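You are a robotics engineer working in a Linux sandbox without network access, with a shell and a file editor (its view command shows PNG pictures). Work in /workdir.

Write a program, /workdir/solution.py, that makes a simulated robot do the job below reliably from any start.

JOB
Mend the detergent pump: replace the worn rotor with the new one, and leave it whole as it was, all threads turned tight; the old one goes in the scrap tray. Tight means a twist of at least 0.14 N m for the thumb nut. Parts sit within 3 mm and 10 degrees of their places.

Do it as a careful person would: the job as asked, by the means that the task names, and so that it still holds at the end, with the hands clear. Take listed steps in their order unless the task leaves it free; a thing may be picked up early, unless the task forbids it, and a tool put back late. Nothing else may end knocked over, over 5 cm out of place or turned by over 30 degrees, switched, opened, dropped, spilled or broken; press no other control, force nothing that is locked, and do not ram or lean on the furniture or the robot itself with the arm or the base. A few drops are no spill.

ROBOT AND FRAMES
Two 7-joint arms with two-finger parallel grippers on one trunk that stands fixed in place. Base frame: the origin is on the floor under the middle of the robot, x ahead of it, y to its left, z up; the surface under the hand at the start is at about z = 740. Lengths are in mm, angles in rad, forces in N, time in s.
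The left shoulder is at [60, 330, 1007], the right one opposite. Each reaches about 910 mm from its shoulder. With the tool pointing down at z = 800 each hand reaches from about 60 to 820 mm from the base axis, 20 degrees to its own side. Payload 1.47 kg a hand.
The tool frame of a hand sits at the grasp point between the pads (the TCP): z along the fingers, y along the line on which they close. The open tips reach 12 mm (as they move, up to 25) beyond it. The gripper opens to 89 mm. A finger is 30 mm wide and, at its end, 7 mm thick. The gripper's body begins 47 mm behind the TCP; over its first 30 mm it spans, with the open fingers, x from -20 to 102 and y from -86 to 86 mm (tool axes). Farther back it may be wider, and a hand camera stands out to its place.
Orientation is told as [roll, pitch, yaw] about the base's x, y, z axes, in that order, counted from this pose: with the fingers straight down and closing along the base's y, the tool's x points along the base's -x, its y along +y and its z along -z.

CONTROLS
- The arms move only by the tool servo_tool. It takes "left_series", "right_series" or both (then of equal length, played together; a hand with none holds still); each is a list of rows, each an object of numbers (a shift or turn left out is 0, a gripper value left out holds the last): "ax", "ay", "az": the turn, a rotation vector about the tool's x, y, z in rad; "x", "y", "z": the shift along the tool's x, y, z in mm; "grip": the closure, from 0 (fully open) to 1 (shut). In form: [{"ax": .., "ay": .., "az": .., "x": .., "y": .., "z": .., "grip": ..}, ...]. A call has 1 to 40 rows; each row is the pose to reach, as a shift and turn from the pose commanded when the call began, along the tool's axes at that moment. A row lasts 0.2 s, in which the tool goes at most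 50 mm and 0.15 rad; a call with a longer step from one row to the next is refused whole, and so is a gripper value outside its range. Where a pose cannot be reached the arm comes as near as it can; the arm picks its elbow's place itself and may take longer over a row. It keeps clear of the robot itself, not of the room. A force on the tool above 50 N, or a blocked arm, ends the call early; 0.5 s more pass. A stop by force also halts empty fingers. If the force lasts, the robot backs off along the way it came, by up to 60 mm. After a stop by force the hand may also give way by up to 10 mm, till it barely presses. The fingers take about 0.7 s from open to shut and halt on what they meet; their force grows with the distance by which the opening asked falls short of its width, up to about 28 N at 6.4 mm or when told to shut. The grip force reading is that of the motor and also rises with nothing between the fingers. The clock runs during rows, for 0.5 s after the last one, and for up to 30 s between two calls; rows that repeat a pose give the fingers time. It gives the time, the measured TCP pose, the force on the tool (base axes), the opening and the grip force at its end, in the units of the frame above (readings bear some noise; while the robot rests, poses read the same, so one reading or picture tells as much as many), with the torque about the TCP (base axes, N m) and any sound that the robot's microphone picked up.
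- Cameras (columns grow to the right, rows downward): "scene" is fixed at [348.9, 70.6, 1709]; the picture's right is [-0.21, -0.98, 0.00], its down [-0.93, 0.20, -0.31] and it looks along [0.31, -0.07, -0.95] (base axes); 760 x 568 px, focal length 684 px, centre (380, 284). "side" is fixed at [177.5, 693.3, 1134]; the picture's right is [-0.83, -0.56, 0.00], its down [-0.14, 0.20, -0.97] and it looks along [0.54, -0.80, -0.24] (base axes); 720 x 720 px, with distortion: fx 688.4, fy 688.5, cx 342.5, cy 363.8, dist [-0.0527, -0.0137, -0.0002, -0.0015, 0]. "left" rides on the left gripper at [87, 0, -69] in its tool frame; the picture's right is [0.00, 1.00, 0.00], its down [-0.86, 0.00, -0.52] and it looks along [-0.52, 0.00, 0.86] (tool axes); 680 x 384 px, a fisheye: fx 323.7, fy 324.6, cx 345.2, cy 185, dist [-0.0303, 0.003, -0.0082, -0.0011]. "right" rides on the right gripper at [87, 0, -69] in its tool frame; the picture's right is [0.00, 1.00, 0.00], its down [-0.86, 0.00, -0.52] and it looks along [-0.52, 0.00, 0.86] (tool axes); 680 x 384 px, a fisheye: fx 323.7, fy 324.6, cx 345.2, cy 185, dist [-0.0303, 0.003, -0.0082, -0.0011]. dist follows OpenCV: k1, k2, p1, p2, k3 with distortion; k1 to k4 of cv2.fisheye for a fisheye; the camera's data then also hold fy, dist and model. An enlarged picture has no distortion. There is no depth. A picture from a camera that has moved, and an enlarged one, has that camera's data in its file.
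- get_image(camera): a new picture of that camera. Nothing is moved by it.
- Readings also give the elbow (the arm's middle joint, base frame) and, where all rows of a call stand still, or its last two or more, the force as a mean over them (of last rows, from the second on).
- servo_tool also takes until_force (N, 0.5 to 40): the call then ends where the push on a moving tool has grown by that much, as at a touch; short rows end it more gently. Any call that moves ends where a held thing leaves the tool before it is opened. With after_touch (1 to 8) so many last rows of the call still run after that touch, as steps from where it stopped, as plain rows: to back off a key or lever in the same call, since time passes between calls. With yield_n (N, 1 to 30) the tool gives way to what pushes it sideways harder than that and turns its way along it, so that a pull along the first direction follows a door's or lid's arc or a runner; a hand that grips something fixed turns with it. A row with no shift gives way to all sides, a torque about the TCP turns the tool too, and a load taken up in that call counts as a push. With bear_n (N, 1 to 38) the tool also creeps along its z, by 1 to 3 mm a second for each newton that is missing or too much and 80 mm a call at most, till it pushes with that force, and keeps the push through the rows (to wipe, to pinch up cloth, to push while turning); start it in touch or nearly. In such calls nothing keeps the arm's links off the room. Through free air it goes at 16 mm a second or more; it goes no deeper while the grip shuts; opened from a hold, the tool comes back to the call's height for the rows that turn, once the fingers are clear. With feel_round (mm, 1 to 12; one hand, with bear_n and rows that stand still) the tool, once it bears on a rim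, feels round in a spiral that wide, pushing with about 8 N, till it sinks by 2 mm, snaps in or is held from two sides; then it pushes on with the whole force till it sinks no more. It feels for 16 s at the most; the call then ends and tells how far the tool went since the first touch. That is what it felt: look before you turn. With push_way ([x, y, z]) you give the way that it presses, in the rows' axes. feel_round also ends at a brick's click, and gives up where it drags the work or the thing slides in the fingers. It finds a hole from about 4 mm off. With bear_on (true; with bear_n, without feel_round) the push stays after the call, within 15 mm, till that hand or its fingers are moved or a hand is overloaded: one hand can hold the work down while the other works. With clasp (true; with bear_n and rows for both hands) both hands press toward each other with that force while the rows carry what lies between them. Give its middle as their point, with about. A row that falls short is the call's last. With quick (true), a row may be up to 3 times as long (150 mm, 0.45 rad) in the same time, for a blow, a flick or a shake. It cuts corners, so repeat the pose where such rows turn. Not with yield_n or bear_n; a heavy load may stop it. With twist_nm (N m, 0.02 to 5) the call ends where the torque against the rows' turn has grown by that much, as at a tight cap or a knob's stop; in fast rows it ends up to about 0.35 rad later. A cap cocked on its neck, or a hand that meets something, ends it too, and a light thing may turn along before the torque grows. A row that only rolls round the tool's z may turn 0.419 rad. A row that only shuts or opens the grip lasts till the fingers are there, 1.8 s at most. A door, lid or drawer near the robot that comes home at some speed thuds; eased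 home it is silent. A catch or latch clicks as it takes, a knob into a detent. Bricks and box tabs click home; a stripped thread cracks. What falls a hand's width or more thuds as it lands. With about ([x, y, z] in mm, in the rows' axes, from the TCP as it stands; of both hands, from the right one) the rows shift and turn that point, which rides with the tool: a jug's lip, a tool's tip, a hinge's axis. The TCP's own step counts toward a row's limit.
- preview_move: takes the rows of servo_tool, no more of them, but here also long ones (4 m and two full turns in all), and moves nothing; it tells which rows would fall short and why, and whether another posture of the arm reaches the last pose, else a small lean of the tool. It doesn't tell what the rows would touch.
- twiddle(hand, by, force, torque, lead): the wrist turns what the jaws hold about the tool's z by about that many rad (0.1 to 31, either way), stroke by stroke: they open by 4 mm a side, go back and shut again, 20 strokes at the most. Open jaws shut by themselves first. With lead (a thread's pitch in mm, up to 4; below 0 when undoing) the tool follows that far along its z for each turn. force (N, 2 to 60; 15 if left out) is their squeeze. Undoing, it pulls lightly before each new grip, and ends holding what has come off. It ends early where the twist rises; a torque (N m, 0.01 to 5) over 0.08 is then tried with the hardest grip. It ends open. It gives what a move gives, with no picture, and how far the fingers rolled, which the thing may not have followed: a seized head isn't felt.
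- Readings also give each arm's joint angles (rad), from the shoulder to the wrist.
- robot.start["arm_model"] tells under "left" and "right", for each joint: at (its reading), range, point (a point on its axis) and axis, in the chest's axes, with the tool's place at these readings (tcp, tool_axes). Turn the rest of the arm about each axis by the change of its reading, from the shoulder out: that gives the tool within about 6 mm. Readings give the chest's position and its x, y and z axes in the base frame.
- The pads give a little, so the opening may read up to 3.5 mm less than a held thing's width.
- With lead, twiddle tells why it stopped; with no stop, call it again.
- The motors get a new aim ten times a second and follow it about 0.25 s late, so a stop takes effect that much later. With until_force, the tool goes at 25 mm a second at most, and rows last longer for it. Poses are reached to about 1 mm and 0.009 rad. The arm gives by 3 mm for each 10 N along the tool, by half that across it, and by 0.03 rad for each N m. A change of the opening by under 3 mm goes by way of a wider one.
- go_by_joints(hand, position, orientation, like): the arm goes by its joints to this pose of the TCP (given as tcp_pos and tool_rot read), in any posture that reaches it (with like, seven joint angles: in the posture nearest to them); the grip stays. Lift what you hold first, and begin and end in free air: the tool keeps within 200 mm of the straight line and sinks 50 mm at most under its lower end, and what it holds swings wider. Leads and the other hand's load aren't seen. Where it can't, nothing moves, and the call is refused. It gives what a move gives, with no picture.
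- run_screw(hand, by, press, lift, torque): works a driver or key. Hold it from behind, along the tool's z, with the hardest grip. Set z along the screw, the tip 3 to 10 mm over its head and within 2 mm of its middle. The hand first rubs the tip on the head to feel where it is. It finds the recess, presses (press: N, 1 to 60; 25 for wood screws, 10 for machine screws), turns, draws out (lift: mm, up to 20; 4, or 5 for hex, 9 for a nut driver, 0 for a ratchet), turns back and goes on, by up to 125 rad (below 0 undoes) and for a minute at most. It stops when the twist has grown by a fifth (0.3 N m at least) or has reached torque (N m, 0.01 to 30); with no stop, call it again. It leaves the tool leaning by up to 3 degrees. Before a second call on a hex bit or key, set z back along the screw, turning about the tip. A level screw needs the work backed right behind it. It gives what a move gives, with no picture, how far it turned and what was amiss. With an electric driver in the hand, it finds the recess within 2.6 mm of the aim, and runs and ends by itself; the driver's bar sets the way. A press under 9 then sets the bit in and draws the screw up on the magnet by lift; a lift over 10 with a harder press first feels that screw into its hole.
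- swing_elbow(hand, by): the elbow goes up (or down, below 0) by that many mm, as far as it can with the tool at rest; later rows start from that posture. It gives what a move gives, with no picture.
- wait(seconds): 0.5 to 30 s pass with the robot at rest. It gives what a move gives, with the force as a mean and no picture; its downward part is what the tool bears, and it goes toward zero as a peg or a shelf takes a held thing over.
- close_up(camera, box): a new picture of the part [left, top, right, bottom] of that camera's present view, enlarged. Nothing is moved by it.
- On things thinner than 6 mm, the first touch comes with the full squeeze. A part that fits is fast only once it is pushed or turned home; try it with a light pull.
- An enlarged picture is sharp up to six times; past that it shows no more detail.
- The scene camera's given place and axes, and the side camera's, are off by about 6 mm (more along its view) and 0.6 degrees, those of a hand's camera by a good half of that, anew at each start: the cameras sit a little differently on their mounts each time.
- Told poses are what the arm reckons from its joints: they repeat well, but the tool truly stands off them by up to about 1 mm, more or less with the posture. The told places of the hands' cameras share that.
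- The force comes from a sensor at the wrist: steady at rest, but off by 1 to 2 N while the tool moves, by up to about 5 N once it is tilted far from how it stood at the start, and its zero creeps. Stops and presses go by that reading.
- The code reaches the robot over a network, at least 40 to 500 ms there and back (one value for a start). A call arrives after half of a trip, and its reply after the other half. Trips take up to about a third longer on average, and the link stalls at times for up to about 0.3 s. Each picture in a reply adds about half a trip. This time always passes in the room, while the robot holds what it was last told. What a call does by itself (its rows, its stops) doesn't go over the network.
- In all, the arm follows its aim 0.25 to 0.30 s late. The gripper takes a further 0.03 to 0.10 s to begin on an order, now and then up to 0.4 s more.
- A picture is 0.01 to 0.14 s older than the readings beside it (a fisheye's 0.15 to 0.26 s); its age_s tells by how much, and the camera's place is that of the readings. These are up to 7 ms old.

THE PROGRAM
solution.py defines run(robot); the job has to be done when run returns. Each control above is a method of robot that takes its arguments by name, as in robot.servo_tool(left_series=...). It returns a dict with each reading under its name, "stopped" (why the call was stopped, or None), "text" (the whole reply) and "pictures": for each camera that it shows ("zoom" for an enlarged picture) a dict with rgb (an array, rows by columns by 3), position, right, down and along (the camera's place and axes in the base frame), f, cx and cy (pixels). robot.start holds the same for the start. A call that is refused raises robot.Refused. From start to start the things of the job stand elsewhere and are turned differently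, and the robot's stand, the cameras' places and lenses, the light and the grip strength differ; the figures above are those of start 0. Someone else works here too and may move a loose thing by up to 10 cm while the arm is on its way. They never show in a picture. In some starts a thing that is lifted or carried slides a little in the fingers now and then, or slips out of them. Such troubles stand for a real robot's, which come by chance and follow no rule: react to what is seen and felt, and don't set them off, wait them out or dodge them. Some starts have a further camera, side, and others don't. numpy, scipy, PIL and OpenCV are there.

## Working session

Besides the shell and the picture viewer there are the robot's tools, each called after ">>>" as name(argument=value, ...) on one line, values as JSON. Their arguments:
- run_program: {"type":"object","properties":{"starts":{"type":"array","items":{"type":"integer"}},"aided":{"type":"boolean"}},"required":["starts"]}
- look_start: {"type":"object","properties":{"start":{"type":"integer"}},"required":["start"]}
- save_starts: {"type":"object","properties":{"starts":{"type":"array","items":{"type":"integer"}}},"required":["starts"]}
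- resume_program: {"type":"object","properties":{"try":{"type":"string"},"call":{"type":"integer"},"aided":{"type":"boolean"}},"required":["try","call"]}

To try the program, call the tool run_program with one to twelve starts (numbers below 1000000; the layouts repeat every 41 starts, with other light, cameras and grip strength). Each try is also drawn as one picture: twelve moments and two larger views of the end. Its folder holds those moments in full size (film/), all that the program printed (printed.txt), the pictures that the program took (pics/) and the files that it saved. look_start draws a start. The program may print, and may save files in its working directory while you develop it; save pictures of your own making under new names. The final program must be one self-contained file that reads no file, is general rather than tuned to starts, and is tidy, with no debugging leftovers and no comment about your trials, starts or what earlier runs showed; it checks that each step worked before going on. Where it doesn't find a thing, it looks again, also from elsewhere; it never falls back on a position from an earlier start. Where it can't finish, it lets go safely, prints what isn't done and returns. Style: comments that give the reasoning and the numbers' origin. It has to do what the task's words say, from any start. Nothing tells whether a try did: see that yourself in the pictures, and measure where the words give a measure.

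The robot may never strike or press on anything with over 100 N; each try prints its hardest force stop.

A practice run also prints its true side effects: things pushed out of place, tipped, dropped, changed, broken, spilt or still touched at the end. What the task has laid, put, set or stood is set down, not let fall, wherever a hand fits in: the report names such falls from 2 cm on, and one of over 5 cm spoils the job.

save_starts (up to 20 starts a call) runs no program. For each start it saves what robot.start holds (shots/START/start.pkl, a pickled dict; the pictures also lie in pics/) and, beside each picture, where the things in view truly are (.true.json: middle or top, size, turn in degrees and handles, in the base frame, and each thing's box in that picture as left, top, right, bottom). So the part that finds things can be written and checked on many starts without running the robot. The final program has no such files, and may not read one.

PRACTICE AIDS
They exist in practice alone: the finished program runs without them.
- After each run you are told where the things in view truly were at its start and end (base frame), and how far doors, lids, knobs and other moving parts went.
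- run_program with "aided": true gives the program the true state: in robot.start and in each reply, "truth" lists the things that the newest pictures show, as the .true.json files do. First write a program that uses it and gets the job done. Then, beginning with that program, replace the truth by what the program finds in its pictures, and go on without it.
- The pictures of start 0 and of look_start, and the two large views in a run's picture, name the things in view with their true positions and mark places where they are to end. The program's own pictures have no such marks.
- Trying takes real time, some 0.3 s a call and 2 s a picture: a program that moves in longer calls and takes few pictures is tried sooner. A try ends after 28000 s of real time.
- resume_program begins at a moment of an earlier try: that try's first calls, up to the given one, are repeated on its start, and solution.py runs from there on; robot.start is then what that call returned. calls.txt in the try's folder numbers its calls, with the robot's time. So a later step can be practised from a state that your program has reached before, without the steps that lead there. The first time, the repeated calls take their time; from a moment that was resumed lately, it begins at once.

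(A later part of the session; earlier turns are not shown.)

```bash
cd /workdir && cat src/30_fit.py src/35_colour.py
```

```text
# ---------------------------------------------------------------- fitting shapes to pictures

def outline(shape, eye, hiders, spacing):
    """The edges of a shape seen from eye, all in the shape's own frame.

    Gives points on the edges, points a little farther along them (the solid lies to the left),
    their tints, and whether either sign counts. hiders are (solid, pose) pairs in the way.
    """
    found = []
    for solid in shape:
        if solid.tint is None:
            continue
        rays = solid.corners - eye
        ahead = unit(rays.mean(0))
        side = unit(np.cross(ahead, [0.3, 0.9, 0.1]))
        flat = rays @ np.array([side, np.cross(ahead, side)]).T / (rays @ ahead)[:, None]
        rim = solid.corners[ConvexHull(flat).vertices]
        rim = np.vstack([rim, rim[:1]])
        run = np.r_[0, np.cumsum(np.linalg.norm(np.diff(rim, axis=0), axis=1))]
        marks = np.arange(0.3, run[-1] - 0.3, np.clip(spacing, spacing * run[-1] / 200, run[-1] / 12))
        here, onward = (np.stack([np.interp(marks + on, run, rim[:, i]) for i in range(3)], 1) for on in (0, 0.2))
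        keep = np.ones(len(here), bool)
        for other in shape:
            alike = other.tint is solid.tint
            if other is solid or (other.window and not alike):
                continue
            entry = other.entry(eye, here - eye)
            # Against its own colour an edge doesn't show, be the other solid before or behind it.
            keep &= np.isfinite(entry) == other.window if alike else entry > 0.999
        for other, where in hiders:
            back = inverse(where)
            entry = other.entry(carry(back, eye), (here - eye) @ back[:3, :3].T)
            # The black fingers spoil an edge from behind as well.
            keep &= np.isinf(entry) if other.tint is DARK else entry > 1
        count = keep.sum()
        found.append((here[keep], onward[keep], np.tile(solid.tint, (count, 1)), np.full(count, solid.either)))
    return [np.concatenate(column) for column in zip(*found)]


class Edges:
    """A shape's expected edges in one view."""

    def __init__(self, view, shape, where, spacing=1.0):
        back = inverse(where)
        hiders = [(solid, back @ place) for solid, place in view.hiders]
        self.view = view
        points, onward, tints, either = outline(shape, carry(back, view.camera[:3, 3]), hiders, spacing)
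        pixels = view.pixels(carry(where, points))
        inside = ((pixels > 3) & (pixels < np.array(view.log.shape[1::-1]) - 3)).all(1)
        along = unit(view.pixels(carry(where, onward)) - pixels)[inside]
        self.points, self.pixels, self.tints, self.either = (a[inside] for a in (points, pixels, tints, either))
        self.outward = np.stack([along[:, 1], -along[:, 0]], 1)
        self.scale = view.scale(where[:3, 3])

    def contrast(self, pixels, half):
        """How much more of its tint lies just inside each point than just outside; 1 is a full edge."""
        step = (half * self.outward).reshape(len(pixels), *[1] * (pixels.ndim - 2), 2)
        change = sample(self.view.log, pixels - step) - sample(self.view.log, pixels + step)
        contrast = np.nan_to_num(np.einsum("n...c,nc->n...", change, self.tints))
        contrast[self.either] = abs(contrast[self.either])
        return contrast

    def match(self, reach):
        """Seeks each point's edge within reach (mm) along its normal; gives weights, 0 where none is clear."""
        steps = np.arange(-np.ceil(reach * self.scale) - 2, np.ceil(reach * self.scale) + 2.1, 0.5)
        line = self.pixels[:, None] + steps[:, None] * self.outward[:, None]
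        contrast = self.contrast(line, 1.5)
        peak = np.zeros_like(contrast, bool)
        peak[:, 1:-1] = (contrast[:, 1:-1] >= contrast[:, :-2]) & (contrast[:, 1:-1] > contrast[:, 2:])
        nearness = np.exp(-(steps / steps[-1]) ** 2)
        best = np.argmax(np.where(peak, np.minimum(contrast, 1 + 0.2 * contrast) * nearness, 0), 1)
        rows = np.arange(len(best))
        self.clear = peak[rows, best] & (contrast[rows, best] > 0.25)
        best = np.clip(best, 1, len(steps) - 2)
        before, top, after = (contrast[rows, best + i] for i in (-1, 0, 1))
        offset = steps[best] + 0.25 * (after - before) / np.maximum(2 * top - before - after, 1e-6)
        self.found = self.pixels + offset[:, None] * self.outward
        return np.sqrt(np.clip(top, 0, 1)) * self.clear

    def misfit(self, where):
        """How far (mm) outside the shape's edges the found ones lie."""
        pixels = self.view.pixels(carry(where, self.points))
        return np.where(self.clear, ((self.found - pixels) * self.outward).sum(1) / self.scale, 0)


def search(view, shape, poses, span, step):
    """Slides each of the poses over a level square of that half-width; the best pose and its score."""
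    marks = np.arange(-span, span + step / 2, step)
    shifts = np.stack(np.meshgrid(marks, marks, [0]), -1).reshape(-1, 3)
    best, best_score = poses[0], 0.0
    for where in poses:
        edges = Edges(view, shape, where, spacing=2.0)
        if len(edges.points) < 10:
            continue
        pixels = view.pixels(carry(where, edges.points)[:, None] + shifts)
        scores = np.clip(edges.contrast(pixels, max(1.5, 0.7 * step * edges.scale)), -0.5, 1).mean(0)
        if scores.max() > best_score:
            best, best_score = pose(shifts[scores.argmax()]) @ where, scores.max()
    return best, best_score


def fit(views, shape, guess, spread, reach=1.5, pivot=None):
    """Fits a shape to the edges in some views; its pose, and the share of its outline that met an edge.

    spread tells how far it may be from the guess: three shifts and three turns, in the axes of
    pivot (a pose), or else in its own.
    """
    pivot = guess if pivot is None else pivot
    from_pivot = inverse(pivot) @ guess
    # A seventh unknown swells the outline evenly: blur does that, and it must not pass for nearness.
    spread = np.r_[spread, 0.1]

    def placed(unknowns):
        return pivot @ nudge(unknowns * spread) @ from_pivot

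    def misfit(unknowns):
        where = placed(unknowns)
        return np.concatenate([edges.misfit(where) for edges in seen]) - unknowns[6] * spread[6]

    def residuals(unknowns):
        # Cauchy's loss, so that a point that took a shadow or a glint for its edge pulls little.
        off = misfit(unknowns) * weights
        return np.r_[np.sign(off) * width * np.sqrt(np.log1p((off / width) ** 2)) / 0.25, unknowns]

    unknowns = np.zeros(7)
    for share in (1, 0.6, 0.35, 0.25):
        seen = [Edges(view, shape, placed(unknowns)) for view in views]
        seen = [edges for edges in seen if len(edges.points) >= 10]
        if len(seen) <= len(views) // 2:
            return guess, 0.0
        weights = np.concatenate([edges.match(max(reach * share, 0.4)) for edges in seen])
        width = max(0.4 * reach * share, 0.12, 0.5 / seen[0].scale)
        unknowns = least_squares(residuals, unknowns + 1e-3, method="lm", max_nfev=100).x
    met = (weights > 0) & (abs(misfit(unknowns)) < max(0.3, 1 / seen[0].scale))
    return placed(unknowns), float(met.mean())


# ---------------------------------------------------------------- colour maps

MAP = np.stack(np.meshgrid(np.arange(200, 1100, 2.0), np.arange(-700, 700, 2.0), [0], indexing="ij"), -1)[:, :, 0]


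class Colours:
    """The colours in a wide view, told against that of the table at that level."""

    def __init__(self, view, level):
        self.view, self.level = view, level
        # Most of what lies 350 to 850 mm ahead of the robot is bare table.
        table = np.nanmedian(sample(view.log, view.pixels(MAP[75:325, 100:600] + [0, 0, level])), axis=(0, 1))
        red, green, blue = np.moveaxis(view.log - table, -1, 0)
        light, warmth = (red + green + blue) / 3, red - blue
        leaf, ruby = green - 0.6 * red - 0.4 * blue, red - 0.6 * green - 0.4 * blue
        # Each limit is about half of what the thing shows; the floor's tiles stay under 0.55 red.
        masks = {
            "red": ruby > 0.6,
            "green": leaf > 0.22,
            "blue": (warmth < -0.18) & (leaf < 0.2) & (light < -0.15),
            "brown": (warmth > 0.3) & (green - blue > 0.17),
            "black": (light < -0.65) & (abs(warmth) < 0.25) & (leaf < 0.15),
            "bare": (abs(light) < 0.5) & (abs(warmth) < 0.15) & (abs(leaf) < 0.1),
        }
        self.masks = {colour: mask.astype(np.float32) for colour, mask in masks.items()}
        self.veil = np.exp(table) * [0.70, 0.78, 0.84]
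        self.rgb = np.exp(view.log)

    def shows(self, colour, points):
        return sample(self.masks[colour], self.view.pixels(points)) > 0.5

    def blobs(self, colour, height, least, most=np.inf, bridge=2):
        """The patches of a colour, laid on the map at that height, with an area (mm2) between these limits."""
        mask = ndimage.binary_opening(self.shows(colour, MAP + [0, 0, self.level + height]))
        labels, count = ndimage.label(ndimage.binary_dilation(mask, iterations=bridge))
        areas = 4 * np.bincount(labels[mask], minlength=count + 1)
        return [MAP[mask & (labels == i)] for i in np.flatnonzero((areas > least) & (areas < most))]

    def veiled(self, inner, outer):
        """How well (0 to 1) each inner point looks like its outer one seen through the cover.

        The cover draws every colour 28 % of the way toward a bluish grey. Hue counts double, as
        shadows hardly change it.
        """
        inner, outer = (sample(self.rgb, self.view.pixels(points)) for points in (inner, outer))
        due = 0.28 * (self.veil - outer)
        off, due = (((change @ [[1 / 3, 2], [1 / 3, 0], [1 / 3, -2]]) ** 2).sum(-1) for change in (inner - outer - due, due))
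        return np.nan_to_num(np.clip(1 - off / np.maximum(due, 100), 0, 1) * np.minimum(due / 100, 1))


def turned(place, period, step):
    """Poses at one place, in steps of yaw over a shape's period."""
    return [pose(place, yaw) for yaw in np.arange(0, max(period, step), step)]
```

```bash
cd /workdir && cat src/40_hand.py src/50_parts.py
```

```text
# ---------------------------------------------------------------- the hands

DOWN = np.diag([-1.0, 1.0, -1.0, 1.0])      # the tool's axes with the fingers straight down
FULLY_OPEN = 88.8
PITCHES = (-0.3, 1.13)                       # beyond these the camera, or the wrist, meets the table
WRIST_STOP = 2.8                             # the last joint ends at 3.05 rad either way


class Mishap(Exception):
    """A step went wrong in a way that a fresh look and another try may mend."""


class Stuck(Exception):
    """The job can't be finished."""


class Hand:
    """One arm with its gripper and camera.

    A stance is the tool's place, its yaw counted from the line from the shoulder, and its lean.
    The wrist can't turn through that line, so a way between two stances never winds it up.
    """

    def __init__(self, robot, side):
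        self.robot, self.side, self.sign = robot, side, 1 if side == "left" else -1
        self.shoulder = np.array(robot.start["chest position"]) + [60, 330 * self.sign, 0]
        self.read(robot.start)
        self.aim = self.tool                 # the commanded pose, from which rows count
        self.lens = robot.start["pictures"][side]
        self.mount = inverse(self.tool) @ told_camera(self.lens)
        self.calibrated = self.parked = False
        self.load = self.held = None         # the part in the fingers, and its pose in the tool's frame
        self.pinching = False                # whether that part is held just anyhow

    def read(self, reply):
        self.tool = pose(reply[self.side + "_tcp_pos"])
        self.tool[:3, :3] = Rotation.from_euler("xyz", reply[self.side + "_tool_rot"]).as_matrix()
        self.tool = self.tool @ DOWN
        self.opening = reply[self.side + "_gripper_width"]
        self.force, self.moment = (np.array(reply[self.side + key]) for key in ("_force", "_moment"))
        joints = reply[self.side + "_joint angles"]
        self.wrist = joints[6]
        self.twisted = abs(joints[2]) > 1.1 or joints[5] < 0        # the upper arm, or the wrist bent back
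        (x, y, _), heading = reply[self.side + "_elbow"] - self.shoulder, self.heading(self.tool[:3, 3])
        self.splay = self.sign * (y * np.cos(heading) - x * np.sin(heading))        # of the elbow, outward

    def heading(self, point):
        return np.arctan2(point[1] - self.shoulder[1], point[0] - self.shoulder[0])

    def stance(self, tool):
        axis = np.cross([0, 0, -1.0], tool[:3, 2])
        lean = (unit(axis) * np.arctan2(np.linalg.norm(axis), -tool[2, 2]))[:2]
        yaw = yaw_of(inverse(pose(lean=lean)) @ tool @ DOWN)
        return np.r_[tool[:3, 3], (yaw - self.heading(tool[:3, 3])) % (2 * PI), lean]

    def tool_at(self, stance):
        return pose(stance[:3], self.heading(stance) + stance[3], stance[4:]) @ DOWN

    def leaning(self, point, yaw):
        """The tool at a point, straight down and then leaning ever farther outward, which adds to its reach."""
        x, y = unit(point[:2] - self.shoulder[:2])
        return [pose(point, yaw, (lean * y, -lean * x)) @ DOWN for lean in np.arange(0, 1.05, 0.1)]

    def reaches(self, tool):
        """Whether the arm gets there with a little to spare, by the lengths in its model.

        The wrist's middle lies 247 mm behind the TCP and 76 mm to the side, and at most 649 mm from
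        the shoulder.
        """
        back = tool[:3, 3] - 247 * tool[:3, 2] - self.shoulder
        along = back @ tool[:3, 2]
        stretch = np.hypot(along, np.linalg.norm(back - along * tool[:3, 2]) - 76)
        return 170 < stretch < 638 and abs(self.stance(tool)[3] - PI) < 2.55

    def send(self, rows, **options):
        """One call of servo_tool; tells why it stopped early, if it did."""
        rows = [{key: float(value) for key, value in row.items()} for row in rows]
        reply = self.robot.servo_tool(**{self.side + "_series": rows}, **options)
        self.read(reply)
        self.parked = False
        last = [rows[-1].get(key, 0) for key in ("x", "y", "z", "ax", "ay", "az")]
        self.aim = self.aim @ nudge(last)
        off = inverse(self.aim) @ self.tool
        off = np.r_[off[:3, 3], Rotation.from_matrix(off[:3, :3]).as_rotvec()]
        stopped = reply["stopped"]
        astray = max(np.linalg.norm(off[:3]), 100 * np.linalg.norm(off[3:]))
        pushed = "bear_n" in options
        if not stopped and not pushed and astray > (4 if "out of reach" in reply["text"] else 14):
            stopped = "the arm fell short"
        # After a stop or a push the commanded pose is best taken from the reading. Else the reading,
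        # which scatters by half a millimetre, only trims what is believed.
        self.aim = self.tool if stopped or pushed or astray > 2.5 else self.aim @ nudge(0.3 * off)
        if self.load and self.opening < 3:
            lost, self.load = self.load, None
            lost.lose(self.tool @ self.held)
            raise Mishap(f"the {lost.name} slipped out of the fingers")
        return stopped

    def through(self, tools, opening=None, **options):
        """Takes the tool through these poses, a row for each, up to the first stop."""
        while tools:
            rows = []
            for tool in tools[:40]:
                step = inverse(self.aim) @ tool
                turn = Rotation.from_matrix(step[:3, :3]).as_rotvec()
                if np.linalg.norm(turn) > 2.9:
                    break
                rows.append(dict(zip(("x", "y", "z", "ax", "ay", "az"), np.r_[step[:3, 3], turn])))
                if opening is not None:
                    rows[-1]["grip"] = 1 - opening / FULLY_OPEN
            tools = tools[len(rows):]
            stopped = self.send(rows, **options)
            if stopped:
                return stopped
        return None

    def follow(self, stances, opening=None):
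        """Goes along a line of stances, easing in and out, and comes to rest for a sharp picture."""
        tools = [self.tool_at(stance) for stance in stances]
        pace = 24 if self.load else 40
        efforts = [0.0]
        for before, after in zip(tools, tools[1:]):
            step = inverse(before) @ after
            turn = Rotation.from_matrix(step[:3, :3]).magnitude()
            efforts.append(efforts[-1] + max(np.linalg.norm(step[:3, 3]) / pace, turn / 0.13, 1e-6))
        speeds = np.ones(int(efforts[-1]) + 3)
        speeds[[0, -1]] = 0.4
        marks = np.cumsum(speeds) / speeds.sum() * efforts[-1]
        rows = np.stack([np.interp(marks, efforts, column) for column in np.transpose(stances)], 1)
        stopped = self.through([self.tool_at(row) for row in [*rows, rows[-1]]], opening)
        if stopped:
            raise Mishap(f"the {self.side} arm was stopped: {stopped}")

    def turn(self, spare=-PI):
        """The present stance's yaw; with spare, kept that far from the shoulder's line."""
        # The wrist itself tells on which side of that line the tool is wound.
        rough = PI + self.sign * self.wrist
        return np.clip(rough + wrap(self.stance(self.aim)[3] - rough), spare, 2 * PI - spare)

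    def line(self, tool, count=30):
        """Stances on the straight way to that pose."""
        start = self.stance(self.aim)
        start[3] = self.turn()
        return np.linspace(start, self.stance(tool), count)

    def move(self, tool, opening=None):
        self.follow(self.line(tool), opening)

    def rise(self, by, opening=None):
        self.follow(self.line(self.aim, 2)[0] + np.outer([0, 1], [0, 0, by, 0, 0, 0]), opening)

    def feel(self, shift, force, step=1.0):
        """Shifts (base axes) in short rows till the push grows by force; whether it touched.

        The arm stops 0.25 s late, so each millimetre of a row adds about 4 N to the touch.
        """
        count = int(np.ceil(np.linalg.norm(shift) / step))
        tools = [pose(np.array(shift) * (i + 1) / count) @ self.aim for i in range(count)]
        return bool(self.through(tools, until_force=force))

    def roll(self, by, first=(), last=(), **options):
        """Turns about the tool's z at the fastest pace allowed; above 0 is clockwise from above."""
        count = int(abs(by) / 0.415) + 1
        rows = [{"az": by * (i + 1) / count} for i in range(count)]
        return self.send([*first, *rows, *[{"az": by, **row} for row in last]], **options)

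    def raise_elbow(self):
        """Takes a splayed elbow up and in, with the tool at rest, so that it stays off the wall."""
        if self.splay > 130:
            self.read(self.robot.swing_elbow(hand=self.side, by=300))

    def unwind(self):
        """Has the arm untwisted, with the tool where it is; for a parked arm.

        Left to itself the arm drifts into postures in which its first joint runs out on a long reach.
        """
        place, yaw = self.aim[:3, 3].tolist(), float(yaw_of(self.aim @ DOWN))
        try:
            self.read(self.robot.go_by_joints(hand=self.side, position=place, orientation=[0, 0, yaw],
                                              like=[0, -0.7, 0, 2.5, 0, 1.3, 0]))
            self.aim = self.tool
        except self.robot.Refused:
            print(f"the {self.side} arm keeps its posture")

    def grip(self, opening):
        self.send([{"grip": 1 - opening / FULLY_OPEN}])

    def look(self, point=None, half=None, past_load=False):
        """A view from the hand's camera: the whole, or enlarged round a point."""
        camera = self.tool @ self.mount
        if point is None:
            picture = self.robot.get_image(camera=self.side)["pictures"][self.side]
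        else:
            picture = enlarge(self.robot, self.side, self.lens, camera, point, half)
        hiders = [(solid, self.tool) for solid in fingers(self.opening) + PALM[:1]]
        if past_load and self.load:
            hiders += [(solid, self.tool @ self.held) for solid in self.load.bulk]
        return View(picture, camera, hiders)

    def calibrate(self, sights, size, level):
        """Finds the camera's true mount from one upright thing, seen at several yaws.

        sights are (view, fitted pose) pairs of a thing of about that size which stands on that level.
        The told mount is off by some 3.5 mm and 0.006 rad, which makes the thing seem to circle as
        the wrist turns. Gives the thing's true pose.
        """
        marks = np.array([[40, 0, 60], [-40, 0, 60], [0, 25, 60], [0, -25, 60]]) * size / 60
        first = sights[0][1]
        spread = np.array([30, 30, 0.1, 4, 4, 4, 0.006, 0.006, 0.006])

        def unpack(unknowns):
            values = unknowns * spread
            return pose([*(first[:2, 3] + values[:2]), level], yaw_of(first) + values[2]), nudge(values[3:])

        def residuals(unknowns):
            where, error = unpack(unknowns)
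            off = [(project(view.lens, view.camera @ error, carry(where, marks)) - view.pixels(carry(seen, marks)))
                   / view.scale(where[:3, 3]) for view, seen in sights]
            return np.r_[np.ravel(off) / 0.3, unknowns]

        result = least_squares(residuals, np.zeros(9), loss="soft_l1")
        if 0.3 * np.median(abs(result.fun[:-9])) > 0.5:
            raise Mishap(f"the views of the {self.side} camera don't agree")
        where, error = unpack(result.x)
        self.mount, self.calibrated = self.mount @ error, True
        return where


class Overhead:
    """The fixed scene camera."""

    def __init__(self, robot):
        self.robot, self.lens = robot, robot.start["pictures"]["scene"]
        self.camera = told_camera(self.lens)

    def look(self, point=None, half=None):
        if point is None:
            return View(self.robot.get_image(camera="scene")["pictures"]["scene"], self.camera)
        return View(enlarge(self.robot, "scene", self.lens, self.camera, point, half), self.camera)


# ---------------------------------------------------------------- the loose things

class Part:
    """A loose thing: how it looks, how it is gripped and where it is."""

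    def __init__(self, name, shape, bulk, colour, area, width=0.0, tips=0.0, waist=0.0, round_=False):
        self.name, self.shape = name, shape
        self.shape_anywhere = shape                    # how it looks when it may not be over the table
        self.bulk = bulk                               # the room that it takes; it is gripped by the last solid
        self.colour, self.area = colour, area          # of its patch in a colour map, least and most
        self.width, self.tips = width, tips            # across the grip; the fingertips' height over its foot
        self.waist = waist                             # the height of its widest part
        self.round = round_                            # the others look the same only half a turn on
        self.corners = np.vstack([solid.corners for solid in bulk])
        self.radius, self.height = np.linalg.norm(self.corners[:, :2], axis=1).max(), self.corners[:, 2].max()
        self.spine = np.linspace([0, 0, bulk[-1].corners[:, 2].min()], [0, 0, self.height], 11)
        self.filling = np.vstack([filling(solid) for solid in shape[:2]])
        self.where = None                              # its last known pose
        self.seen = False                              # whether it is still believed to be there
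        self.seat = None                               # its place on the pump, while it is fitted
        self.fallen = False                            # whether it may lie other than upright on the table
        self.misses = 0                                # looks that didn't show it since it was last gripped

    def middle(self, where=None):
        return carry(self.where if where is None else where, [0, 0, self.height / 2])

    def on_head(self):
        """Whether it lies so far over that the tool can't stand it up; a nut can be, in two goes."""
        return tilt_of(self.where) > 2 and not self.round

    def at(self, where, seat=None, fallen=False):
        self.where, self.seen, self.seat, self.fallen = where, True, seat, fallen

    def lose(self, where):
        """Notes that it lies somewhere about there, and any way up."""
        self.where, self.seen, self.seat, self.fallen = where, False, None, True

    def doubt(self):
        """Notes that the fingers may have knocked it, unless it is fitted."""
        if self.seat is None:
            self.lose(self.where)

    def likeness(self, scenes, middles, turns, width):
        """How well (0 to 1) many poses, given by their middles and turns, agree with some views' colours."""
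        def at(points):
            return middles[:, None] + (points - [0, 0, self.height / 2]) @ turns.as_matrix().transpose(0, 2, 1)

        if self.colour:
            # All through its bulk it must show its colour, from every side.
            points = at(self.filling)
            return np.mean([scene.shows(self.colour, points) for scene in scenes], axis=(0, 2))
        inner, outer = (at(COVER_RIM + side * width * COVER_OUTWARD) for side in (-1, 1))
        return np.mean([scene.veiled(inner, outer) for scene in scenes], axis=(0, 2))

    def guess(self, scenes, point, span, likely):
        """Poses in which it may lie within span of a point, by views from all round; the likeliest first.

        Random poses are scored, and the best are shaken ever more gently, each keeping what improves it.
        """
        random = np.random.default_rng(0)
        middles = point + random.uniform(-1, 1, (60000, 3)) * [span, span, 45]
        turns = Rotation.from_rotvec(random.normal(0, 2.0 if self.colour else 0.35, (60000, 3)) * [1, 1, 0])
        turns = turns * Rotation.from_rotvec(random.uniform(0, PI, (60000, 1)) * [0, 0, 1])
        scores = np.concatenate([self.likeness(scenes, middles[i:i + 4000], turns[i:i + 4000], 8) for i in range(0, 60000, 4000)])
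        best = np.argsort(-scores)[:60]
        for width in np.geomspace(8, 1.5, 20):
            shakes = random.normal(0, 0.7 * width, (60, 50, 6)) * random.uniform(0.2, 1, (60, 50, 1))
            shakes[:, 0] = 0
            shakes, best = shakes.reshape(-1, 6), best.repeat(50)
            middles, turns = middles[best] + shakes[:, :3], Rotation.from_rotvec(shakes[:, 3:] / self.radius) * turns[best]
            scores = self.likeness(scenes, middles, turns, width)
            best = scores.reshape(60, 50).argmax(1) + 50 * np.arange(60)
        poses = np.array([nudge(np.r_[middles[i], turns[i].as_rotvec()]) @ pose([0, 0, -self.height / 2]) for i in best] + likely)
        scores = self.likeness(scenes, np.array([self.middle(where) for where in poses]), Rotation.from_matrix(poses[:, :3, :3]), 1.5)
        return poses[np.argsort(-scores)]

    def variants(self, guesses):
        """The poses worth fitting at the first guess's place: upright, on its side, and the other guesses there."""
        middle, found = self.middle(guesses[0]), []
        rests = [pose(middle, yaw) @ nudge([0, 0, 0, tilt, 0, 0]) @ pose([0, 0, -self.height / 2])
                 for tilt in (0, PI / 2) for yaw in np.arange(6) * PI / 6] if self.colour else []
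        for where in [*rests, *guesses]:
            if gap(self.middle(where), middle) < 20 and not any(self.alike(where, other) for other in found):
                found.append(where)
        return found[:24] + [self.flipped(where) for where in found[:24]]

    def alike(self, where, other):
        return (np.linalg.norm(carry(where - other, self.spine[[0, -1]])) < 5
                and (self.round or abs(where[:3, 0] @ other[:3, 0]) > 0.95))

    def flipped(self, where):
        """The pose turned over about its widest part, which then looks as before."""
        return where @ nudge([0, 0, 2 * self.waist, PI, 0, 0])

    def settle(self, views, guesses, merit):
        """The best fit to some close views near the first guess, free in every way; as for fit.

        A fit may catch on a shadow, so the best ones by merit are shaken, also flipped, and fitted again.
        """
        random, middle = np.random.default_rng(0), pose([0, 0, self.height / 2])
        shake = np.array([1, 1, 1, 2 / self.radius, 2 / self.radius, 0])
        spread = [3, 3, 3, 0.3, 0.3, 0 if self.round else 0.3]
        starts, tried = self.variants(guesses), []
        for _ in range(4):
            for where in starts:
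                for reach in (5, 1.5):
                    where, quality = fit(views, self.shape_anywhere, where, spread, reach, where @ middle)
                tried.append((where, quality))
            tried.sort(key=lambda found: -merit(*found))
            starts = [start @ middle @ nudge(random.normal(0, size, 6) * shake) @ inverse(middle)
                      for where, _ in tried[:4]
                      for start, size in ((where, 0.5), (where, 1), (where, 1.5), (self.flipped(where), 0.3))]
        return tried[0]


def make_rotor(name, tint, colour):
    # The tips stay just over the cross arm, so they also stay out of the housing.
    bulk = [slab(23.5, 7, 12.5), Solid(drum(8, 12.5, 25))]
    return Part(name, rotor_shape(tint), bulk, colour, (120, 1800), width=16, tips=13.5, waist=11)


def make_nut():
    # The tips end 2.5 mm over the foot, so the pads cover all of the knurled rim.
    bulk = [Solid(drum(6, 0, 6)), Solid(drum(10.6, 6, 16))]
    return Part("thumb nut", NUT, bulk, "black", (150, 1500), width=21.2, tips=2.5, waist=11, round_=True)


def make_cover():
    cover = Part("cover", cover_shape(False), [slab(60, 36, 4), Solid(drum(15, 4, 22))], None, None, width=30, tips=7, waist=2)
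    # Over the blue pump the plate is lighter than what lies round it, over the table darker.
    cover.shape_anywhere = cover_shape(True)
    return cover
```

```bash
cd /workdir && cat src/60_bench.py
```

```text
# ---------------------------------------------------------------- finding and moving things

class Bench:
    """What stands on the table, and how to find it, take it and put it down."""

    def __init__(self, robot):
        self.robot = robot
        self.hands = [Hand(robot, "left"), Hand(robot, "right")]
        self.worker, self.helper = self.hands
        self.overhead = Overhead(robot)
        self.level = 740.0                   # the table, as the task gives it, till it is measured
        self.pump = self.leaflet = self.bare = None
        self.nuts = [make_nut(), make_nut()]
        self.cover = make_cover()
        self.worn, self.new = make_rotor("worn rotor", OCHRE, "brown"), make_rotor("new rotor", GREEN, "green")
        self.tray = Part("scrap tray", TRAY, TRAY_BULK, "red", (4000, 20000))
        self.parts = [*self.nuts, self.cover, self.worn, self.new, self.tray]

    # ------------------------------------------------------------ keeping clear

    def obstacles(self, skip=()):
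        """The solids that stand on the table, each with its pose."""
        skip = [*skip, *(hand.load for hand in self.hands)]
        things = [(PUMP_BULK, self.pump), (LEAFLET_BULK, self.leaflet)]
        things += [(part.bulk, part.where) for part in self.parts if part.seen and part not in skip]
        return [(solid, where) for bulk, where in things if where is not None for solid in bulk]

    def ground(self, points, obstacles, margin=0.0):
        """The height of the table, or of what stands on it, at each point's place."""
        sky = self.level + 400
        starts = np.concatenate([points[..., :2], np.full_like(points[..., :1], sky)], -1)
        top = np.full(points.shape[:-1], self.level)
        for solid, where in obstacles:
            back = inverse(where)
            top = np.maximum(top, sky - solid.entry(carry(back, starts), -back[:3, 2], margin))
        return top

    def overlap(self, hand, tools, opening, margin, floor=0.0, obstacles=None):
        """For each pose, how much higher the hand and its load must be to clear everything."""
        points = hand_points(round(opening))
        if hand.load:
            points = np.vstack([points, carry(hand.held, hand.load.corners), carry(hand.held, lattice(hand.load.bulk[:1], 14))])
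        points = np.array([carry(tool, points) for tool in tools])
        ground = self.ground(points, self.obstacles() if obstacles is None else obstacles, margin)
        return (np.maximum(ground, self.level + floor) - points[..., 2]).max(1)

    def travel(self, hand, tool, opening=None):
        """Goes to a pose in free air, over whatever is in the way.

        A load is carried low, so that it falls only a little if it slips: 36 mm clears all the loose
        things, also one that somebody has just moved.
        """
        hand.raise_elbow()
        line = hand.line(tool, int(gap(tool[:3, 3], hand.aim[:3, 3]) / 10) + 16)
        tools = [hand.tool_at(stance) for stance in line]
        heights = line[:, 2] + self.overlap(hand, tools, max(hand.opening, opening or 0), 12, floor=36)
        kept = [0, -1] if hand.load else slice(None)
        heights[kept] = np.maximum(heights[kept], line[kept, 2])
        run = np.linspace(0, gap(line[0], line[-1]) + 50 * np.linalg.norm(line[-1, 3:] - line[0, 3:]), len(line))
        way = line.copy()
        way[:, 2] = (heights - 1.2 * abs(run[:, None] - run)).max(1)
        hand.follow(np.vstack([line[:1], way, line[-1:]]), opening)

    def park(self, hand):
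        """Draws an arm back, out of the other's way and of the scene camera's.

        A wall runs close along the right side, so that arm stays within the robot's own width.
        """
        if not hand.parked:
            place = hand.shoulder[:2] + [250, 150 if hand.side == "left" else -30]
            self.travel(hand, hand.tool_at(np.r_[place, 1020, PI, 0, 0]))
            hand.unwind()
            hand.parked = True

    def use(self, hand):
        self.park(self.other(hand))
        if hand.twisted and not hand.load:
            self.park(hand)
        return hand

    def other(self, hand):
        return self.hands[hand is self.hands[0]]

    def upright(self, hand, place, yaw=None):
        """The tool straight down at a place; without a yaw, with the wrist about as it is."""
        return pose(place, hand.heading(place) + hand.turn(0.8) if yaw is None else yaw) @ DOWN

    def aimed(self, hand, point, distance, turn):
        """The tool pointing at a place from that distance, with room to roll the wrist all round, or None.

        It leans outward no more than its reach, or the leaflet behind the place, makes it.
        """
        for tool in hand.leaning(point, hand.heading(point) + turn):
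            tool = tool @ pose([0, 0, -distance])
            rolled = [tool @ pose(yaw=yaw) for yaw in np.arange(12) * PI / 6]
            if hand.reaches(tool) and self.overlap(hand, rolled, 70, 10).max() <= 0:
                return tool
        return None

    def in_range(self, place):
        """Whether a place is ahead of the trunk, where the table begins, and not beyond both arms."""
        return place[0] > 280 and min(gap(place, hand.shoulder) for hand in self.hands) < 880

    # ------------------------------------------------------------ finding

    def lookouts(self, near=None):
        """Cameras, one after another, each brought to where it has a view of the table."""
        def from_above(hand, place, turn):
            self.use(hand)
            # The hand stops short of what it can't reach, and well before the leaflet.
            way = place[:2] - hand.shoulder[:2]
            place = hand.shoulder[:2] + unit(way) * np.clip(np.linalg.norm(way) - 40, 300, 620)
            self.travel(hand, hand.tool_at(np.r_[place, self.level + 190, turn, 0, 0]), FULLY_OPEN)
            return hand

        if near is not None and self.worker.calibrated and not self.worker.parked:
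            yield from_above(self.worker, near, self.worker.turn(0.8))
        for hand in self.hands:
            self.park(hand)
        yield self.overhead
        for hand in (self.worker, self.helper):
            for y in (300, 100):
                for turn in (1.2, 2 * PI - 1.2):
                    yield from_above(hand, np.array([520, y * hand.sign]), turn)

    def on_leaflet(self, view, point):
        if self.leaflet is None:
            return False
        eye, point = carry(inverse(self.leaflet), [view.camera[:3, 3], point])
        return LEAFLET_BULK[0].entry(eye, point - eye) < 1

    def find_pump(self):
        """Finds the pump roughly, and the leaflet, whose pictures of pumps and parts must be ignored."""
        for camera in self.lookouts():
            view = camera.look()
            colours = Colours(view, self.level)
            patches = colours.blobs("blue", 50, 900, bridge=4)
            tried = [search(view, PUMP, turned(patch.mean(0) + [0, 0, self.level], PI, 0.1), 24, 2)
                     for patch in sorted(patches, key=lambda patch: patch[:, 0].mean())[:5]]
            pump, score = max(tried, key=lambda found: found[1], default=(None, 0))
            # The real pump scores about 0.9, a printed one under 0.5.
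            if score > 0.65:
                break
        else:
            raise Stuck("the pump was not found")
        self.pump = pump
        bare = ndimage.binary_closing(colours.shows("bare", MAP + [0, 0, self.level]))
        self.bare = 2 * ndimage.distance_transform_edt(bare)
        prints = [patch for patch in colours.blobs("blue", 0, 900, bridge=4) if gap(patch.mean(0), pump[:3, 3]) > 100]
        if prints:
            prints = np.vstack(prints)
            lowest = prints[prints[:, 0] < prints[:, 0].min() + 150]
            edge = [lowest[:, 0].min() - 20, lowest[:, 1].mean() + 40, self.level]
            self.leaflet = search(view, LEAFLET, [pose(edge, yaw) for yaw in np.arange(-0.6, 0.61, 0.03)], 170, 5)[0]
        self.hands.sort(key=lambda hand: gap(hand.shoulder, pump[:3, 3]))
        self.worker, self.helper = self.hands
        return camera

    def around(self, hand, point, distance, look=()):
        """Views from four sides, got by turning the wrist over a point, if the hand gets there.

        look is as for Hand.look.
        """
        turns = np.linspace(0.9, 2 * PI - 0.9, 4)[::1 if hand.turn() < PI else -1]
        tool, views = self.aimed(hand, point, distance, turns[0]), []
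        if tool is None:
            return views
        self.travel(hand, tool, 70)
        for turn in turns:
            if views:
                hand.roll(hand.stance(hand.aim)[3] - turn, last=[{}] * 2)
            views.append(hand.look(*look))
        return views

    def circle(self, hand, shape, where, size, height):
        """Sights an upright thing from four sides, to calibrate a camera by; (view, fitted pose) pairs."""
        sights = []
        for view in self.around(hand, where[:3, 3], height, (carry(where, [0, 0, size]), 1.2 * size + 12)):
            guess = search(view, shape, [where @ pose(yaw=yaw) for yaw in (-0.1, -0.05, 0, 0.05, 0.1)], 14, 1)[0]
            seen, quality = fit([view], shape, guess, [4, 4, 4, 0.006, 0.006, 0.05])
            if quality < 0.6:
                raise Mishap(f"the {hand.side} camera lost sight of its mark")
            sights.append((view, seen))
        if not sights:
            raise Mishap(f"the {hand.side} camera can't get near enough to its mark")
        return sights

    def measure_pump(self):
        """Measures the pump, the table's height and the working hand's camera, each against the others."""
        camera = self.find_pump()
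        hand, rough = self.use(self.worker), self.pump
        # The scene camera may be 25 mm out, so first a look from well above.
        self.travel(hand, self.upright(hand, carry(rough, [0, 0, 180])), 70)
        view = hand.look(carry(rough, [0, 0, 60]), 110)
        guess, score = search(view, PUMP, [rough @ pose(yaw=yaw) for yaw in (-0.1, 0, 0.1)], 36, 1.5)
        if score < 0.5:
            raise Mishap("the pump is not where it was seen")
        self.pump = guess
        sights = self.circle(hand, PUMP, guess, 60, 130)
        # Seen only from above, a camera that sits high can't be told from a pump that stands low;
        # a touch on the knob tells.
        place = np.mean([seen[:3, 3] for _, seen in sights], 0)
        hand.move(self.upright(hand, [*place[:2], self.level + KNOB_TOP + finger_reach(0) + 12]), 0)
        if not hand.feel([0, 0, -24], 3):
            raise Mishap("the cover's knob was not felt")
        self.level = hand.tool[2, 3] - finger_reach(0) - KNOB_TOP
        hand.rise(20)
        pump = hand.calibrate(sights, 60, self.level)
        # Its shape looks the same half a turn on, but for the black hoses.
        self.pump = pump @ pose(yaw=min((0, PI), key=lambda yaw: np.nanmean(
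            [sample(view.log, view.pixels(carry(seen @ pose(yaw=yaw), HOSES))) for view, seen in sights])))
        if camera is self.overhead:
            shift = pose(self.pump[:3, 3] - rough[:3, 3])
            self.overhead.camera = shift @ self.overhead.camera
            self.leaflet = None if self.leaflet is None else shift @ self.leaflet

    def recognise(self, camera, part, place):
        """Looks closely at a place; the part's pose, if that is what lies there."""
        step = max(1.0, part.radius / 25)
        view = camera.look(place + [0, 0, part.height / 2], part.radius + 10 + 15 * step)
        poses = turned(place, 0 if part.round else PI, 2.5 * step / part.radius)
        guess = search(view, part.shape, poses, 16 * step, step)[0]
        where, quality = fit([view], part.shape, guess, [2, 2, 1, 0, 0, 0 if part.round else 0.1], 2 * step)
        return above(where, place[2] - where[2, 3]) if quality > 0.6 else None

    def suspects(self, view, part):
        """Places in a wide view where the part may lie, the likeliest first."""
        last = (self.pump if part.where is None else part.where)[:3, 3]
        if part.colour:
            patches = Colours(view, self.level).blobs(part.colour, 12, *part.area)
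            places = sorted((patch.mean(0) for patch in patches), key=lambda place: gap(place, last))
        else:
            # The cover has too little colour to make a patch, so its outline is tried all around.
            # That misses it where it lies askew; but it doesn't roll, so it is most likely where it fell.
            tiles = [[last[0] + x, last[1] + y, self.level] for x, y in product(range(-160, 161, 80), repeat=2)]
            tried = sorted((search(view, part.shape, turned(tile, PI, 0.1), 40, 4) for tile in tiles), key=lambda found: -found[1])
            places = [where[:3, 3] for where, score in tried if score > 0.3 and gap(where[:3, 3], self.pump[:3, 3]) > 70]
            places = [last] * part.fallen + places
        # At a flat angle the room beyond the table would pass for things on it.
        eye = view.camera[:3, 3]
        places = [np.r_[place[:2], self.level] for place in places if gap(place, eye) < 1.7 * (eye[2] - self.level)]
        places = [place for place in places if place[0] > 280 and self.vacant(part, place)]
        return [place for place in places if not self.on_leaflet(view, place + [0, 0, 12])][:6]

    def examine(self, part, place):
        """Looks round a place from all sides; the part's pose, whichever way up it lies there, or None."""
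        def possible(where):
            middle = part.middle(where)
            in_body = PUMP_BULK[0].entry(carry(inverse(self.pump), middle), np.array([0, 0, 1.0]), -3) == 0
            return self.in_range(middle) and self.vacant(part, middle) and not in_body

        def merit(where, quality):
            # A nut looks much the same upside down, but then it would hover, or be sunk in the table.
            return quality - 0.03 * min(abs(self.hover(part, where)), 8)

        hand = min((hand for hand in self.hands if hand.calibrated), key=lambda hand: gap(hand.shoulder, place))
        scenes = [Colours(view, self.level) for view in self.around(self.use(hand), place, 170)]
        # The cover may have dropped back over the studs, where its edges are lost among the pump's.
        seats = [self.pump @ pose([0, 0, COVER_SEAT])] if part is self.cover else []
        guesses = list(filter(possible, part.guess(scenes, place + [0, 0, 45], 80, seats))) if scenes else []
        for _ in range(2):
            if not guesses:
                break
            middle = part.middle(guesses[0])
            views = self.around(hand, middle, 115, (middle, part.radius + 15))
            for view in views:
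                view.hiders.append((PUMP_BULK[0], self.pump))
            where, quality = part.settle(views, guesses, merit) if views else (None, 0)
            if quality > 0.5 and possible(where):
                return where
            guesses = [where for where in guesses if gap(part.middle(where), middle) > 20]
        return None
< truncated lines 275-335 >
...= carry(part.where, part.spine[5]), part.where[:3, 2]
        stands = abs(top[2]) > 0.98
        along = yaw_of(self.pump if part.round else part.where) if stands else np.arctan2(top[1], top[0])
        behind = finger_reach(part.width) - (part.spine[5, 2] - part.tips)
        found = []
        for offset in np.arange(0, 2 * PI, PI / 12 if stands else PI):
            for pitch in [0] if straight else np.arange(-0.3, 0.65, 0.1):
                for aside in [0] if straight else [0, 6, 10]:
                    tool = pose(waist, along + offset) @ DOWN @ pitched(pitch) @ pose([aside, 0, -behind])
                    if hand.reaches(tool):
                        slant = slant_of(inverse(tool) @ part.where)
                        cost = 10 * abs(slant) + 20 * (slant < -0.5) + 2 * abs(wrap(offset, PI)) + 0.03 * aside
                        found.append((cost + 0.03 * abs(hand.stance(tool)[3] - hand.turn()), tool))
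        return sorted(found, key=lambda grip: grip[0])

    def plan_grip(self, hand, part, straight):
        """The best grip that meets nothing else, as its cost, the tool's pose and the opening, or None.

        A straight grip is the full one, from right above an upright part. Any other only has to hold
        till the part is set down again.
        """
        grips = [] if straight and tilt_of(part.where) > 0.2 else self.grips(hand, part, straight)
        if part.seat is not None:
            # On the pump there is room by design, for fingers that open 8 mm to each side.
            return (*grips[0], part.width + 16) if grips else None
        others, own = self.obstacles([part]), [(solid, part.where) for solid in part.bulk[:-1]]
        tips = np.vstack([solid.corners for solid in fingers(part.width)])
        for room, margin, share in ((24, 6, 0.6), (14, 3, 0.6), (8, 1, 0.6), (8, 1, 0.25)):
            for cost, tool in grips:
                lift = max(self.overlap(hand, [tool], part.width + room, margin, 1, others)[0],
                           self.overlap(hand, [tool], part.width + 1, 0.5, 1, own)[0], 0)
                held = inverse(above(tool, lift)) @ part.where
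                spine = carry(held, part.spine)
                covered = ((abs(spine[:, 0]) < 14.5) & (spine[:, 2] < finger_reach(part.width) - 2)).mean()
                # When it is set down, the part must touch the table about as soon as the fingers do.
                release = DOWN @ pitched(np.clip(slant_of(held), *PITCHES))
                drop = carry(release @ held, part.corners)[:, 2].min() - carry(release, tips)[:, 2].min()
                if lift < 0.5 if straight else covered > share and drop < 1:
                    return cost + 6 - margin, above(tool, lift), part.width + room
        return None

    def fetch(self, part, hand):
        """Has the part standing where that hand can take it with a straight grip.

        If it lies tipped over, hemmed in or too far off, either hand moves it to a free spot, and
        stands it up as far as it can in one go.
        """
        for _ in range(6):
            if not part.seen:
                self.hunt(part)
            if not part.fallen and self.plan_grip(hand, part, True):
                return
            plans = {mover: self.plan_grip(mover, part, False) for mover in self.hands}
            movers = [mover for mover in self.hands if plans[mover]]
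            if movers and not part.on_head():
                mover = self.use(min(movers, key=lambda mover: plans[mover][0] - mover.calibrated))
                self.pick(mover, part, False)
            else:
                mover = self.pinch(part)
            self.lift_off(mover, 22 if part.middle()[2] > self.level + 40 else 4)
            if part is self.cover and tilt_of(part.where) > 2.9:
                mover = self.hand_over(mover)
            self.set_down(mover, [mover, hand])
        raise Mishap(f"the {part.name} doesn't stay upright")

    def pinch(self, part):
        """Grips a part that no proper grip reaches, from above by whatever sticks out most; gives the hand."""
        points, others, pinches = carry(part.where, lattice(part.shape, 3)), self.obstacles([part]), []
        for hand, yaw, aside in product(self.hands, np.arange(24) * PI / 12, (0, -10, 10, -20, 20)):
            tools = (tool @ pose([aside, 0, 0]) for tool in hand.leaning(part.middle(), yaw_of(part.where) + yaw))
            tool = next((tool for tool in tools if hand.reaches(tool)), None)
            if tool is None:
                continue
            x, y, _ = carry(inverse(tool), points).T
            across = y[abs(x) < 17]
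            if len(across) and np.ptp(across) < FULLY_OPEN - 12:
                tool, opening = tool @ pose([0, (across.min() + across.max()) / 2, 0]), np.ptp(across) + 10
                tool = tool @ pose([0, 0, 15 - finger_reach(opening)])
                tool = above(tool, max(0, *(self.overlap(hand, [tool], wide, 1, 2, others)[0] for wide in (opening, opening - 12))))
                x, _, z = carry(inverse(tool), points).T
                covered = ((abs(x) < 13) & (z < finger_reach(opening) - 2)).mean()
                if covered > 0.03:
                    merit = covered - 0.004 * opening + 0.3 * hand.calibrated - tool[2, 2] - 0.01 * abs(hand.stance(tool)[3] - PI)
                    # A rotor on its head is taken by the ends of its arms, to be tipped over about them.
                    merit += 2 * part.on_head() * abs(tool[:3, 1] @ part.where[:3, 0]) * (part is not self.cover)
                    pinches.append((merit, hand, tool, opening))
        if not pinches:
            part.doubt()
            raise Mishap(f"neither hand can grip the {part.name} where it lies")
        _, hand, tool, opening = max(pinches, key=lambda pinch: pinch[0])
        self.travel(self.use(hand), above(tool, 40), opening)
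        if hand.feel([0, 0, -40], 5, step=2.5):
            part.doubt()
            raise Mishap(f"the fingers met something on their way to the {part.name}")
        hand.grip(0)
        hand.load, hand.held, hand.pinching = part, inverse(hand.tool) @ part.where, True
        return hand

    def hand_over(self, giver):
        """Passes the cover, pinched upside down, to the other hand by its knob; gives the hand that has it then.

        The hands lie level and face each other, so each makes half of the turn. Their fingers close
        crosswise, which keeps them 20 mm apart.
        """
        cover, taker = giver.load, self.other(giver)
        self.travel(giver, pose([420, 0, self.level + 180], PI, [-giver.sign * PI / 2, 0]) @ DOWN)
        cover.where = giver.tool @ giver.held
        tools = [cover.where @ pose([0, 0, cover.tips + finger_reach(cover.width)], yaw) @ DOWN for yaw in (-PI / 2, PI / 2)]
        tool = max(tools, key=lambda tool: tool[2, 0])              # the camera on top
        self.travel(taker, tool @ pose([0, 0, -50]), 56)
        if not taker.feel(50 * tool[:3, 2], 5, step=2.5):
            taker.grip(0)
        keeper, leaver = giver, taker
        if abs(taker.opening - cover.width) < 2.5:
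            keeper, leaver, giver.load = taker, giver, None
            self.close_on(taker, cover)
        leaver.grip(FULLY_OPEN)
        leaver.move(leaver.aim @ pose([0, 0, -60]))
        self.park(leaver)
        return keeper

    def take(self, part, hand):
        self.fetch(part, hand)
        self.pick(self.use(hand), part, True)

    def pick(self, hand, part, straight):
        # A fallen part has just been measured from all sides, and so has the cover on the pump.
        measured = part.fallen or part is self.cover and part.seat is not None
        if not hand.calibrated and not measured:
            part.where = hand.calibrate(self.circle(hand, part.shape, part.where, part.radius, 110),
                                        part.radius, part.where[2, 3])
        for looks in range(4):
            plan = self.plan_grip(hand, part, straight)
            if plan is None:
                raise Mishap(f"the {part.name} is out of the {hand.side} hand's reach")
            (_, tool, opening), middle = plan, part.middle()
            # From the grip up to where the tips are 6 mm over the part.
            clear = carry(part.where, part.corners)[:, 2].max() - carry(tool, hand_points(round(opening)))[:, 2].min() + 6
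            off = inverse(above(tool, clear + 25)) @ hand.aim
            if looks and np.linalg.norm(off[:3, 3]) < 12 and Rotation.from_matrix(off[:3, :3]).magnitude() < 0.3:
                break
            self.travel(hand, above(tool, clear + 25), opening)
            if not measured:
                self.spot(hand, part, 12)
        hand.move(above(tool, clear), opening)
        if hand.feel([0, 0, -clear], 5, step=2.5):
            part.doubt()
            raise Mishap(f"the fingers met something on their way to the {part.name}")
        if part.seat is None and not measured:
            # It may have been moved since the last look. Between the fingers it lies in shade.
            self.spot(hand, part, 5, least=0.4)
            if gap(part.middle(), middle) > 3:
                raise Mishap(f"the {part.name} has shifted")
        self.close_on(hand, part)

    def close_on(self, hand, part):
        hand.grip(0)
        if abs(hand.opening - part.width) > 2.5:
            part.doubt()
            raise Mishap(f"the fingers missed the {part.name}")
        hand.load, hand.held, hand.pinching = part, inverse(hand.tool) @ part.where, False
        part.misses = 0
        hand.held[1, 3] = 0                          # the fingers centre it between them
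        if part.round:
            hand.held[:3, :3] = (pitched(-slant_of(hand.held)) @ DOWN)[:3, :3]

    def lift_off(self, hand, by):
        """Draws the load straight up, and no harder than a free part needs."""
        part = hand.load
        seat, part.seat = part.seat, None
        if hand.feel([0, 0, by], 14, step=2):
            hand.load = None
            part.seat = seat
            part.doubt()
            raise Mishap(f"the {part.name} is stuck")

    def check_hold(self, hand):
        """Measures how the load sits in the fingers, as it may have slid; whether it was made out."""
        part, where = hand.load, hand.tool @ hand.held
        view = hand.look(part.middle(where), part.radius + 10)
        pads = hand.tool @ pose([0, 0, finger_reach(part.width) - 7])
        twist = 0 if part.round else 1
        found, quality = fit([view], part.shape_anywhere, where, [0.7, 0.3, 0.3, 0.004, 0.008, 0.02 * twist], 1.0, pads)
        if quality < 0.75 or gap(found[:3, 3], where[:3, 3]) > 1.2:
            slides = [pads @ nudge([0, 0, z, 0, pitch, yaw]) @ inverse(pads) @ where
                      for z in (-4, 0, 4) for pitch in np.linspace(-0.2, 0.2, 5) for yaw in {-0.08 * twist, 0, 0.08 * twist}]
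            guess = search(view, part.shape_anywhere, slides, 7, 0.7)[0]
            slid, better = fit([view], part.shape_anywhere, guess, [3, 0.5, 3, 0.02, 0.1, 0.08 * twist], 1.5, pads)
            if better > quality + 0.04:
                found, quality = slid, better
        if quality > 0.5:
            hand.held = inverse(hand.tool) @ found
        return quality > 0.5

    def holding_at(self, hand, where):
        """The tool's pose that has the load there, or half a turn on, whichever is the shorter way."""
        tools = [where @ pose(yaw=yaw) @ inverse(hand.held) for yaw in (0, PI)]
        return min(tools, key=lambda tool: abs(hand.stance(tool)[3] - hand.turn()) + 10 * (not hand.reaches(tool)))

    def standing(self, hand, place, turn, pitch):
        """The tool's pose that has the load's middle over a place, and it or the tips at that height."""
        tool = hand.tool_at(np.r_[place, turn, 0, 0]) @ pitched(pitch)
        where = tool @ hand.held
        lowest = min(carry(where, hand.load.corners)[:, 2].min(), carry(tool, hand_points(round(hand.opening)))[:, 2].min())
        return pose([*(place - hand.load.middle(where))[:2], place[2] - lowest]) @ tool

    def free_spots(self, part, hands):
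        """Places on bare table for the part, with room for fingers, that these hands reach with ease."""
        near = part.where[:3, 3] if gap(part.where[:3, 3], self.pump[:3, 3]) < 60 else self.pump[:3, 3]
        room = max(part.radius + 25, 55)
        places = MAP[::8, ::8][self.bare[::8, ::8] > room] + [0, 0, self.level]
        places = [place for place in places if all(330 < gap(place, hand.shoulder) < 640 for hand in hands)]
        around = lathe([(radius, 0) for radius in np.linspace(0, room, 7)])
        # Spots toward the robot come first: they keep the hand away from the leaflet.
        for place in sorted(places, key=lambda place: gap(place, near) + 0.5 * (place[0] - near[0])):
            if self.ground(place + around, self.obstacles(), 6).max() <= self.level:
                yield place

    def set_down(self, hand, hands):
        """Stands the load on a free spot that these hands reach, as nearly upright as the tool can pitch."""
        def over(place, turn):
            slant = slant_of(hand.held)
            if hand.pinching:
                slant = PI if hand.load.on_head() and hand.load is not self.cover else 0
            return self.standing(hand, place, turn, np.clip(slant, *PITCHES) * (slant > -0.5))

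        # The tool is turned well aside from the shoulder's line. Pitched along it, the wrist would
        # pass through its straight posture; and what was taken from the wrong end lies better so.
        aside = np.copysign(1.15, hand.turn() - PI)
        for place in self.free_spots(hand.load, hands):
            for turn in (PI + aside, PI - aside):
                tool = over(place, turn)
                if hand.reaches(tool) and self.overlap(hand, [above(tool, 8)], hand.opening + 12, 8)[0] <= 0:
                    self.travel(hand, above(tool, 20))
                    if hand.calibrated and not hand.pinching:
                        self.check_hold(hand)
                    return self.lower(hand, over(place, turn))
        raise Mishap(f"there is no room on the table for the {hand.load.name}")

    def lower(self, hand, tool):
        """Lowers the load to where it should touch, and on till it does; then lets go."""
        early = 18 if hand.pinching else 6           # what is only pinched may have swung down
        hand.move(above(tool, early))
        if not hand.feel([0, 0, -2 * early - 2], 3):
            raise Mishap(f"nothing bore the {hand.load.name}")
        self.let_go(hand)

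    def let_go(self, hand, seat=None):
        part, hand.load = hand.load, None
        where = hand.tool @ hand.held
        part.at(pose([*where[:2, 3], self.level], yaw_of(where)) if seat is None else seat, seat)
        if hand.pinching or tilt_of(where) > 0.45:   # up to there it rights itself
            part.lose(where)
        hand.grip(min(hand.opening + 12, FULLY_OPEN))
        hand.move(hand.aim @ pose([0, 0, -(part.height - part.tips + 15)]))
```

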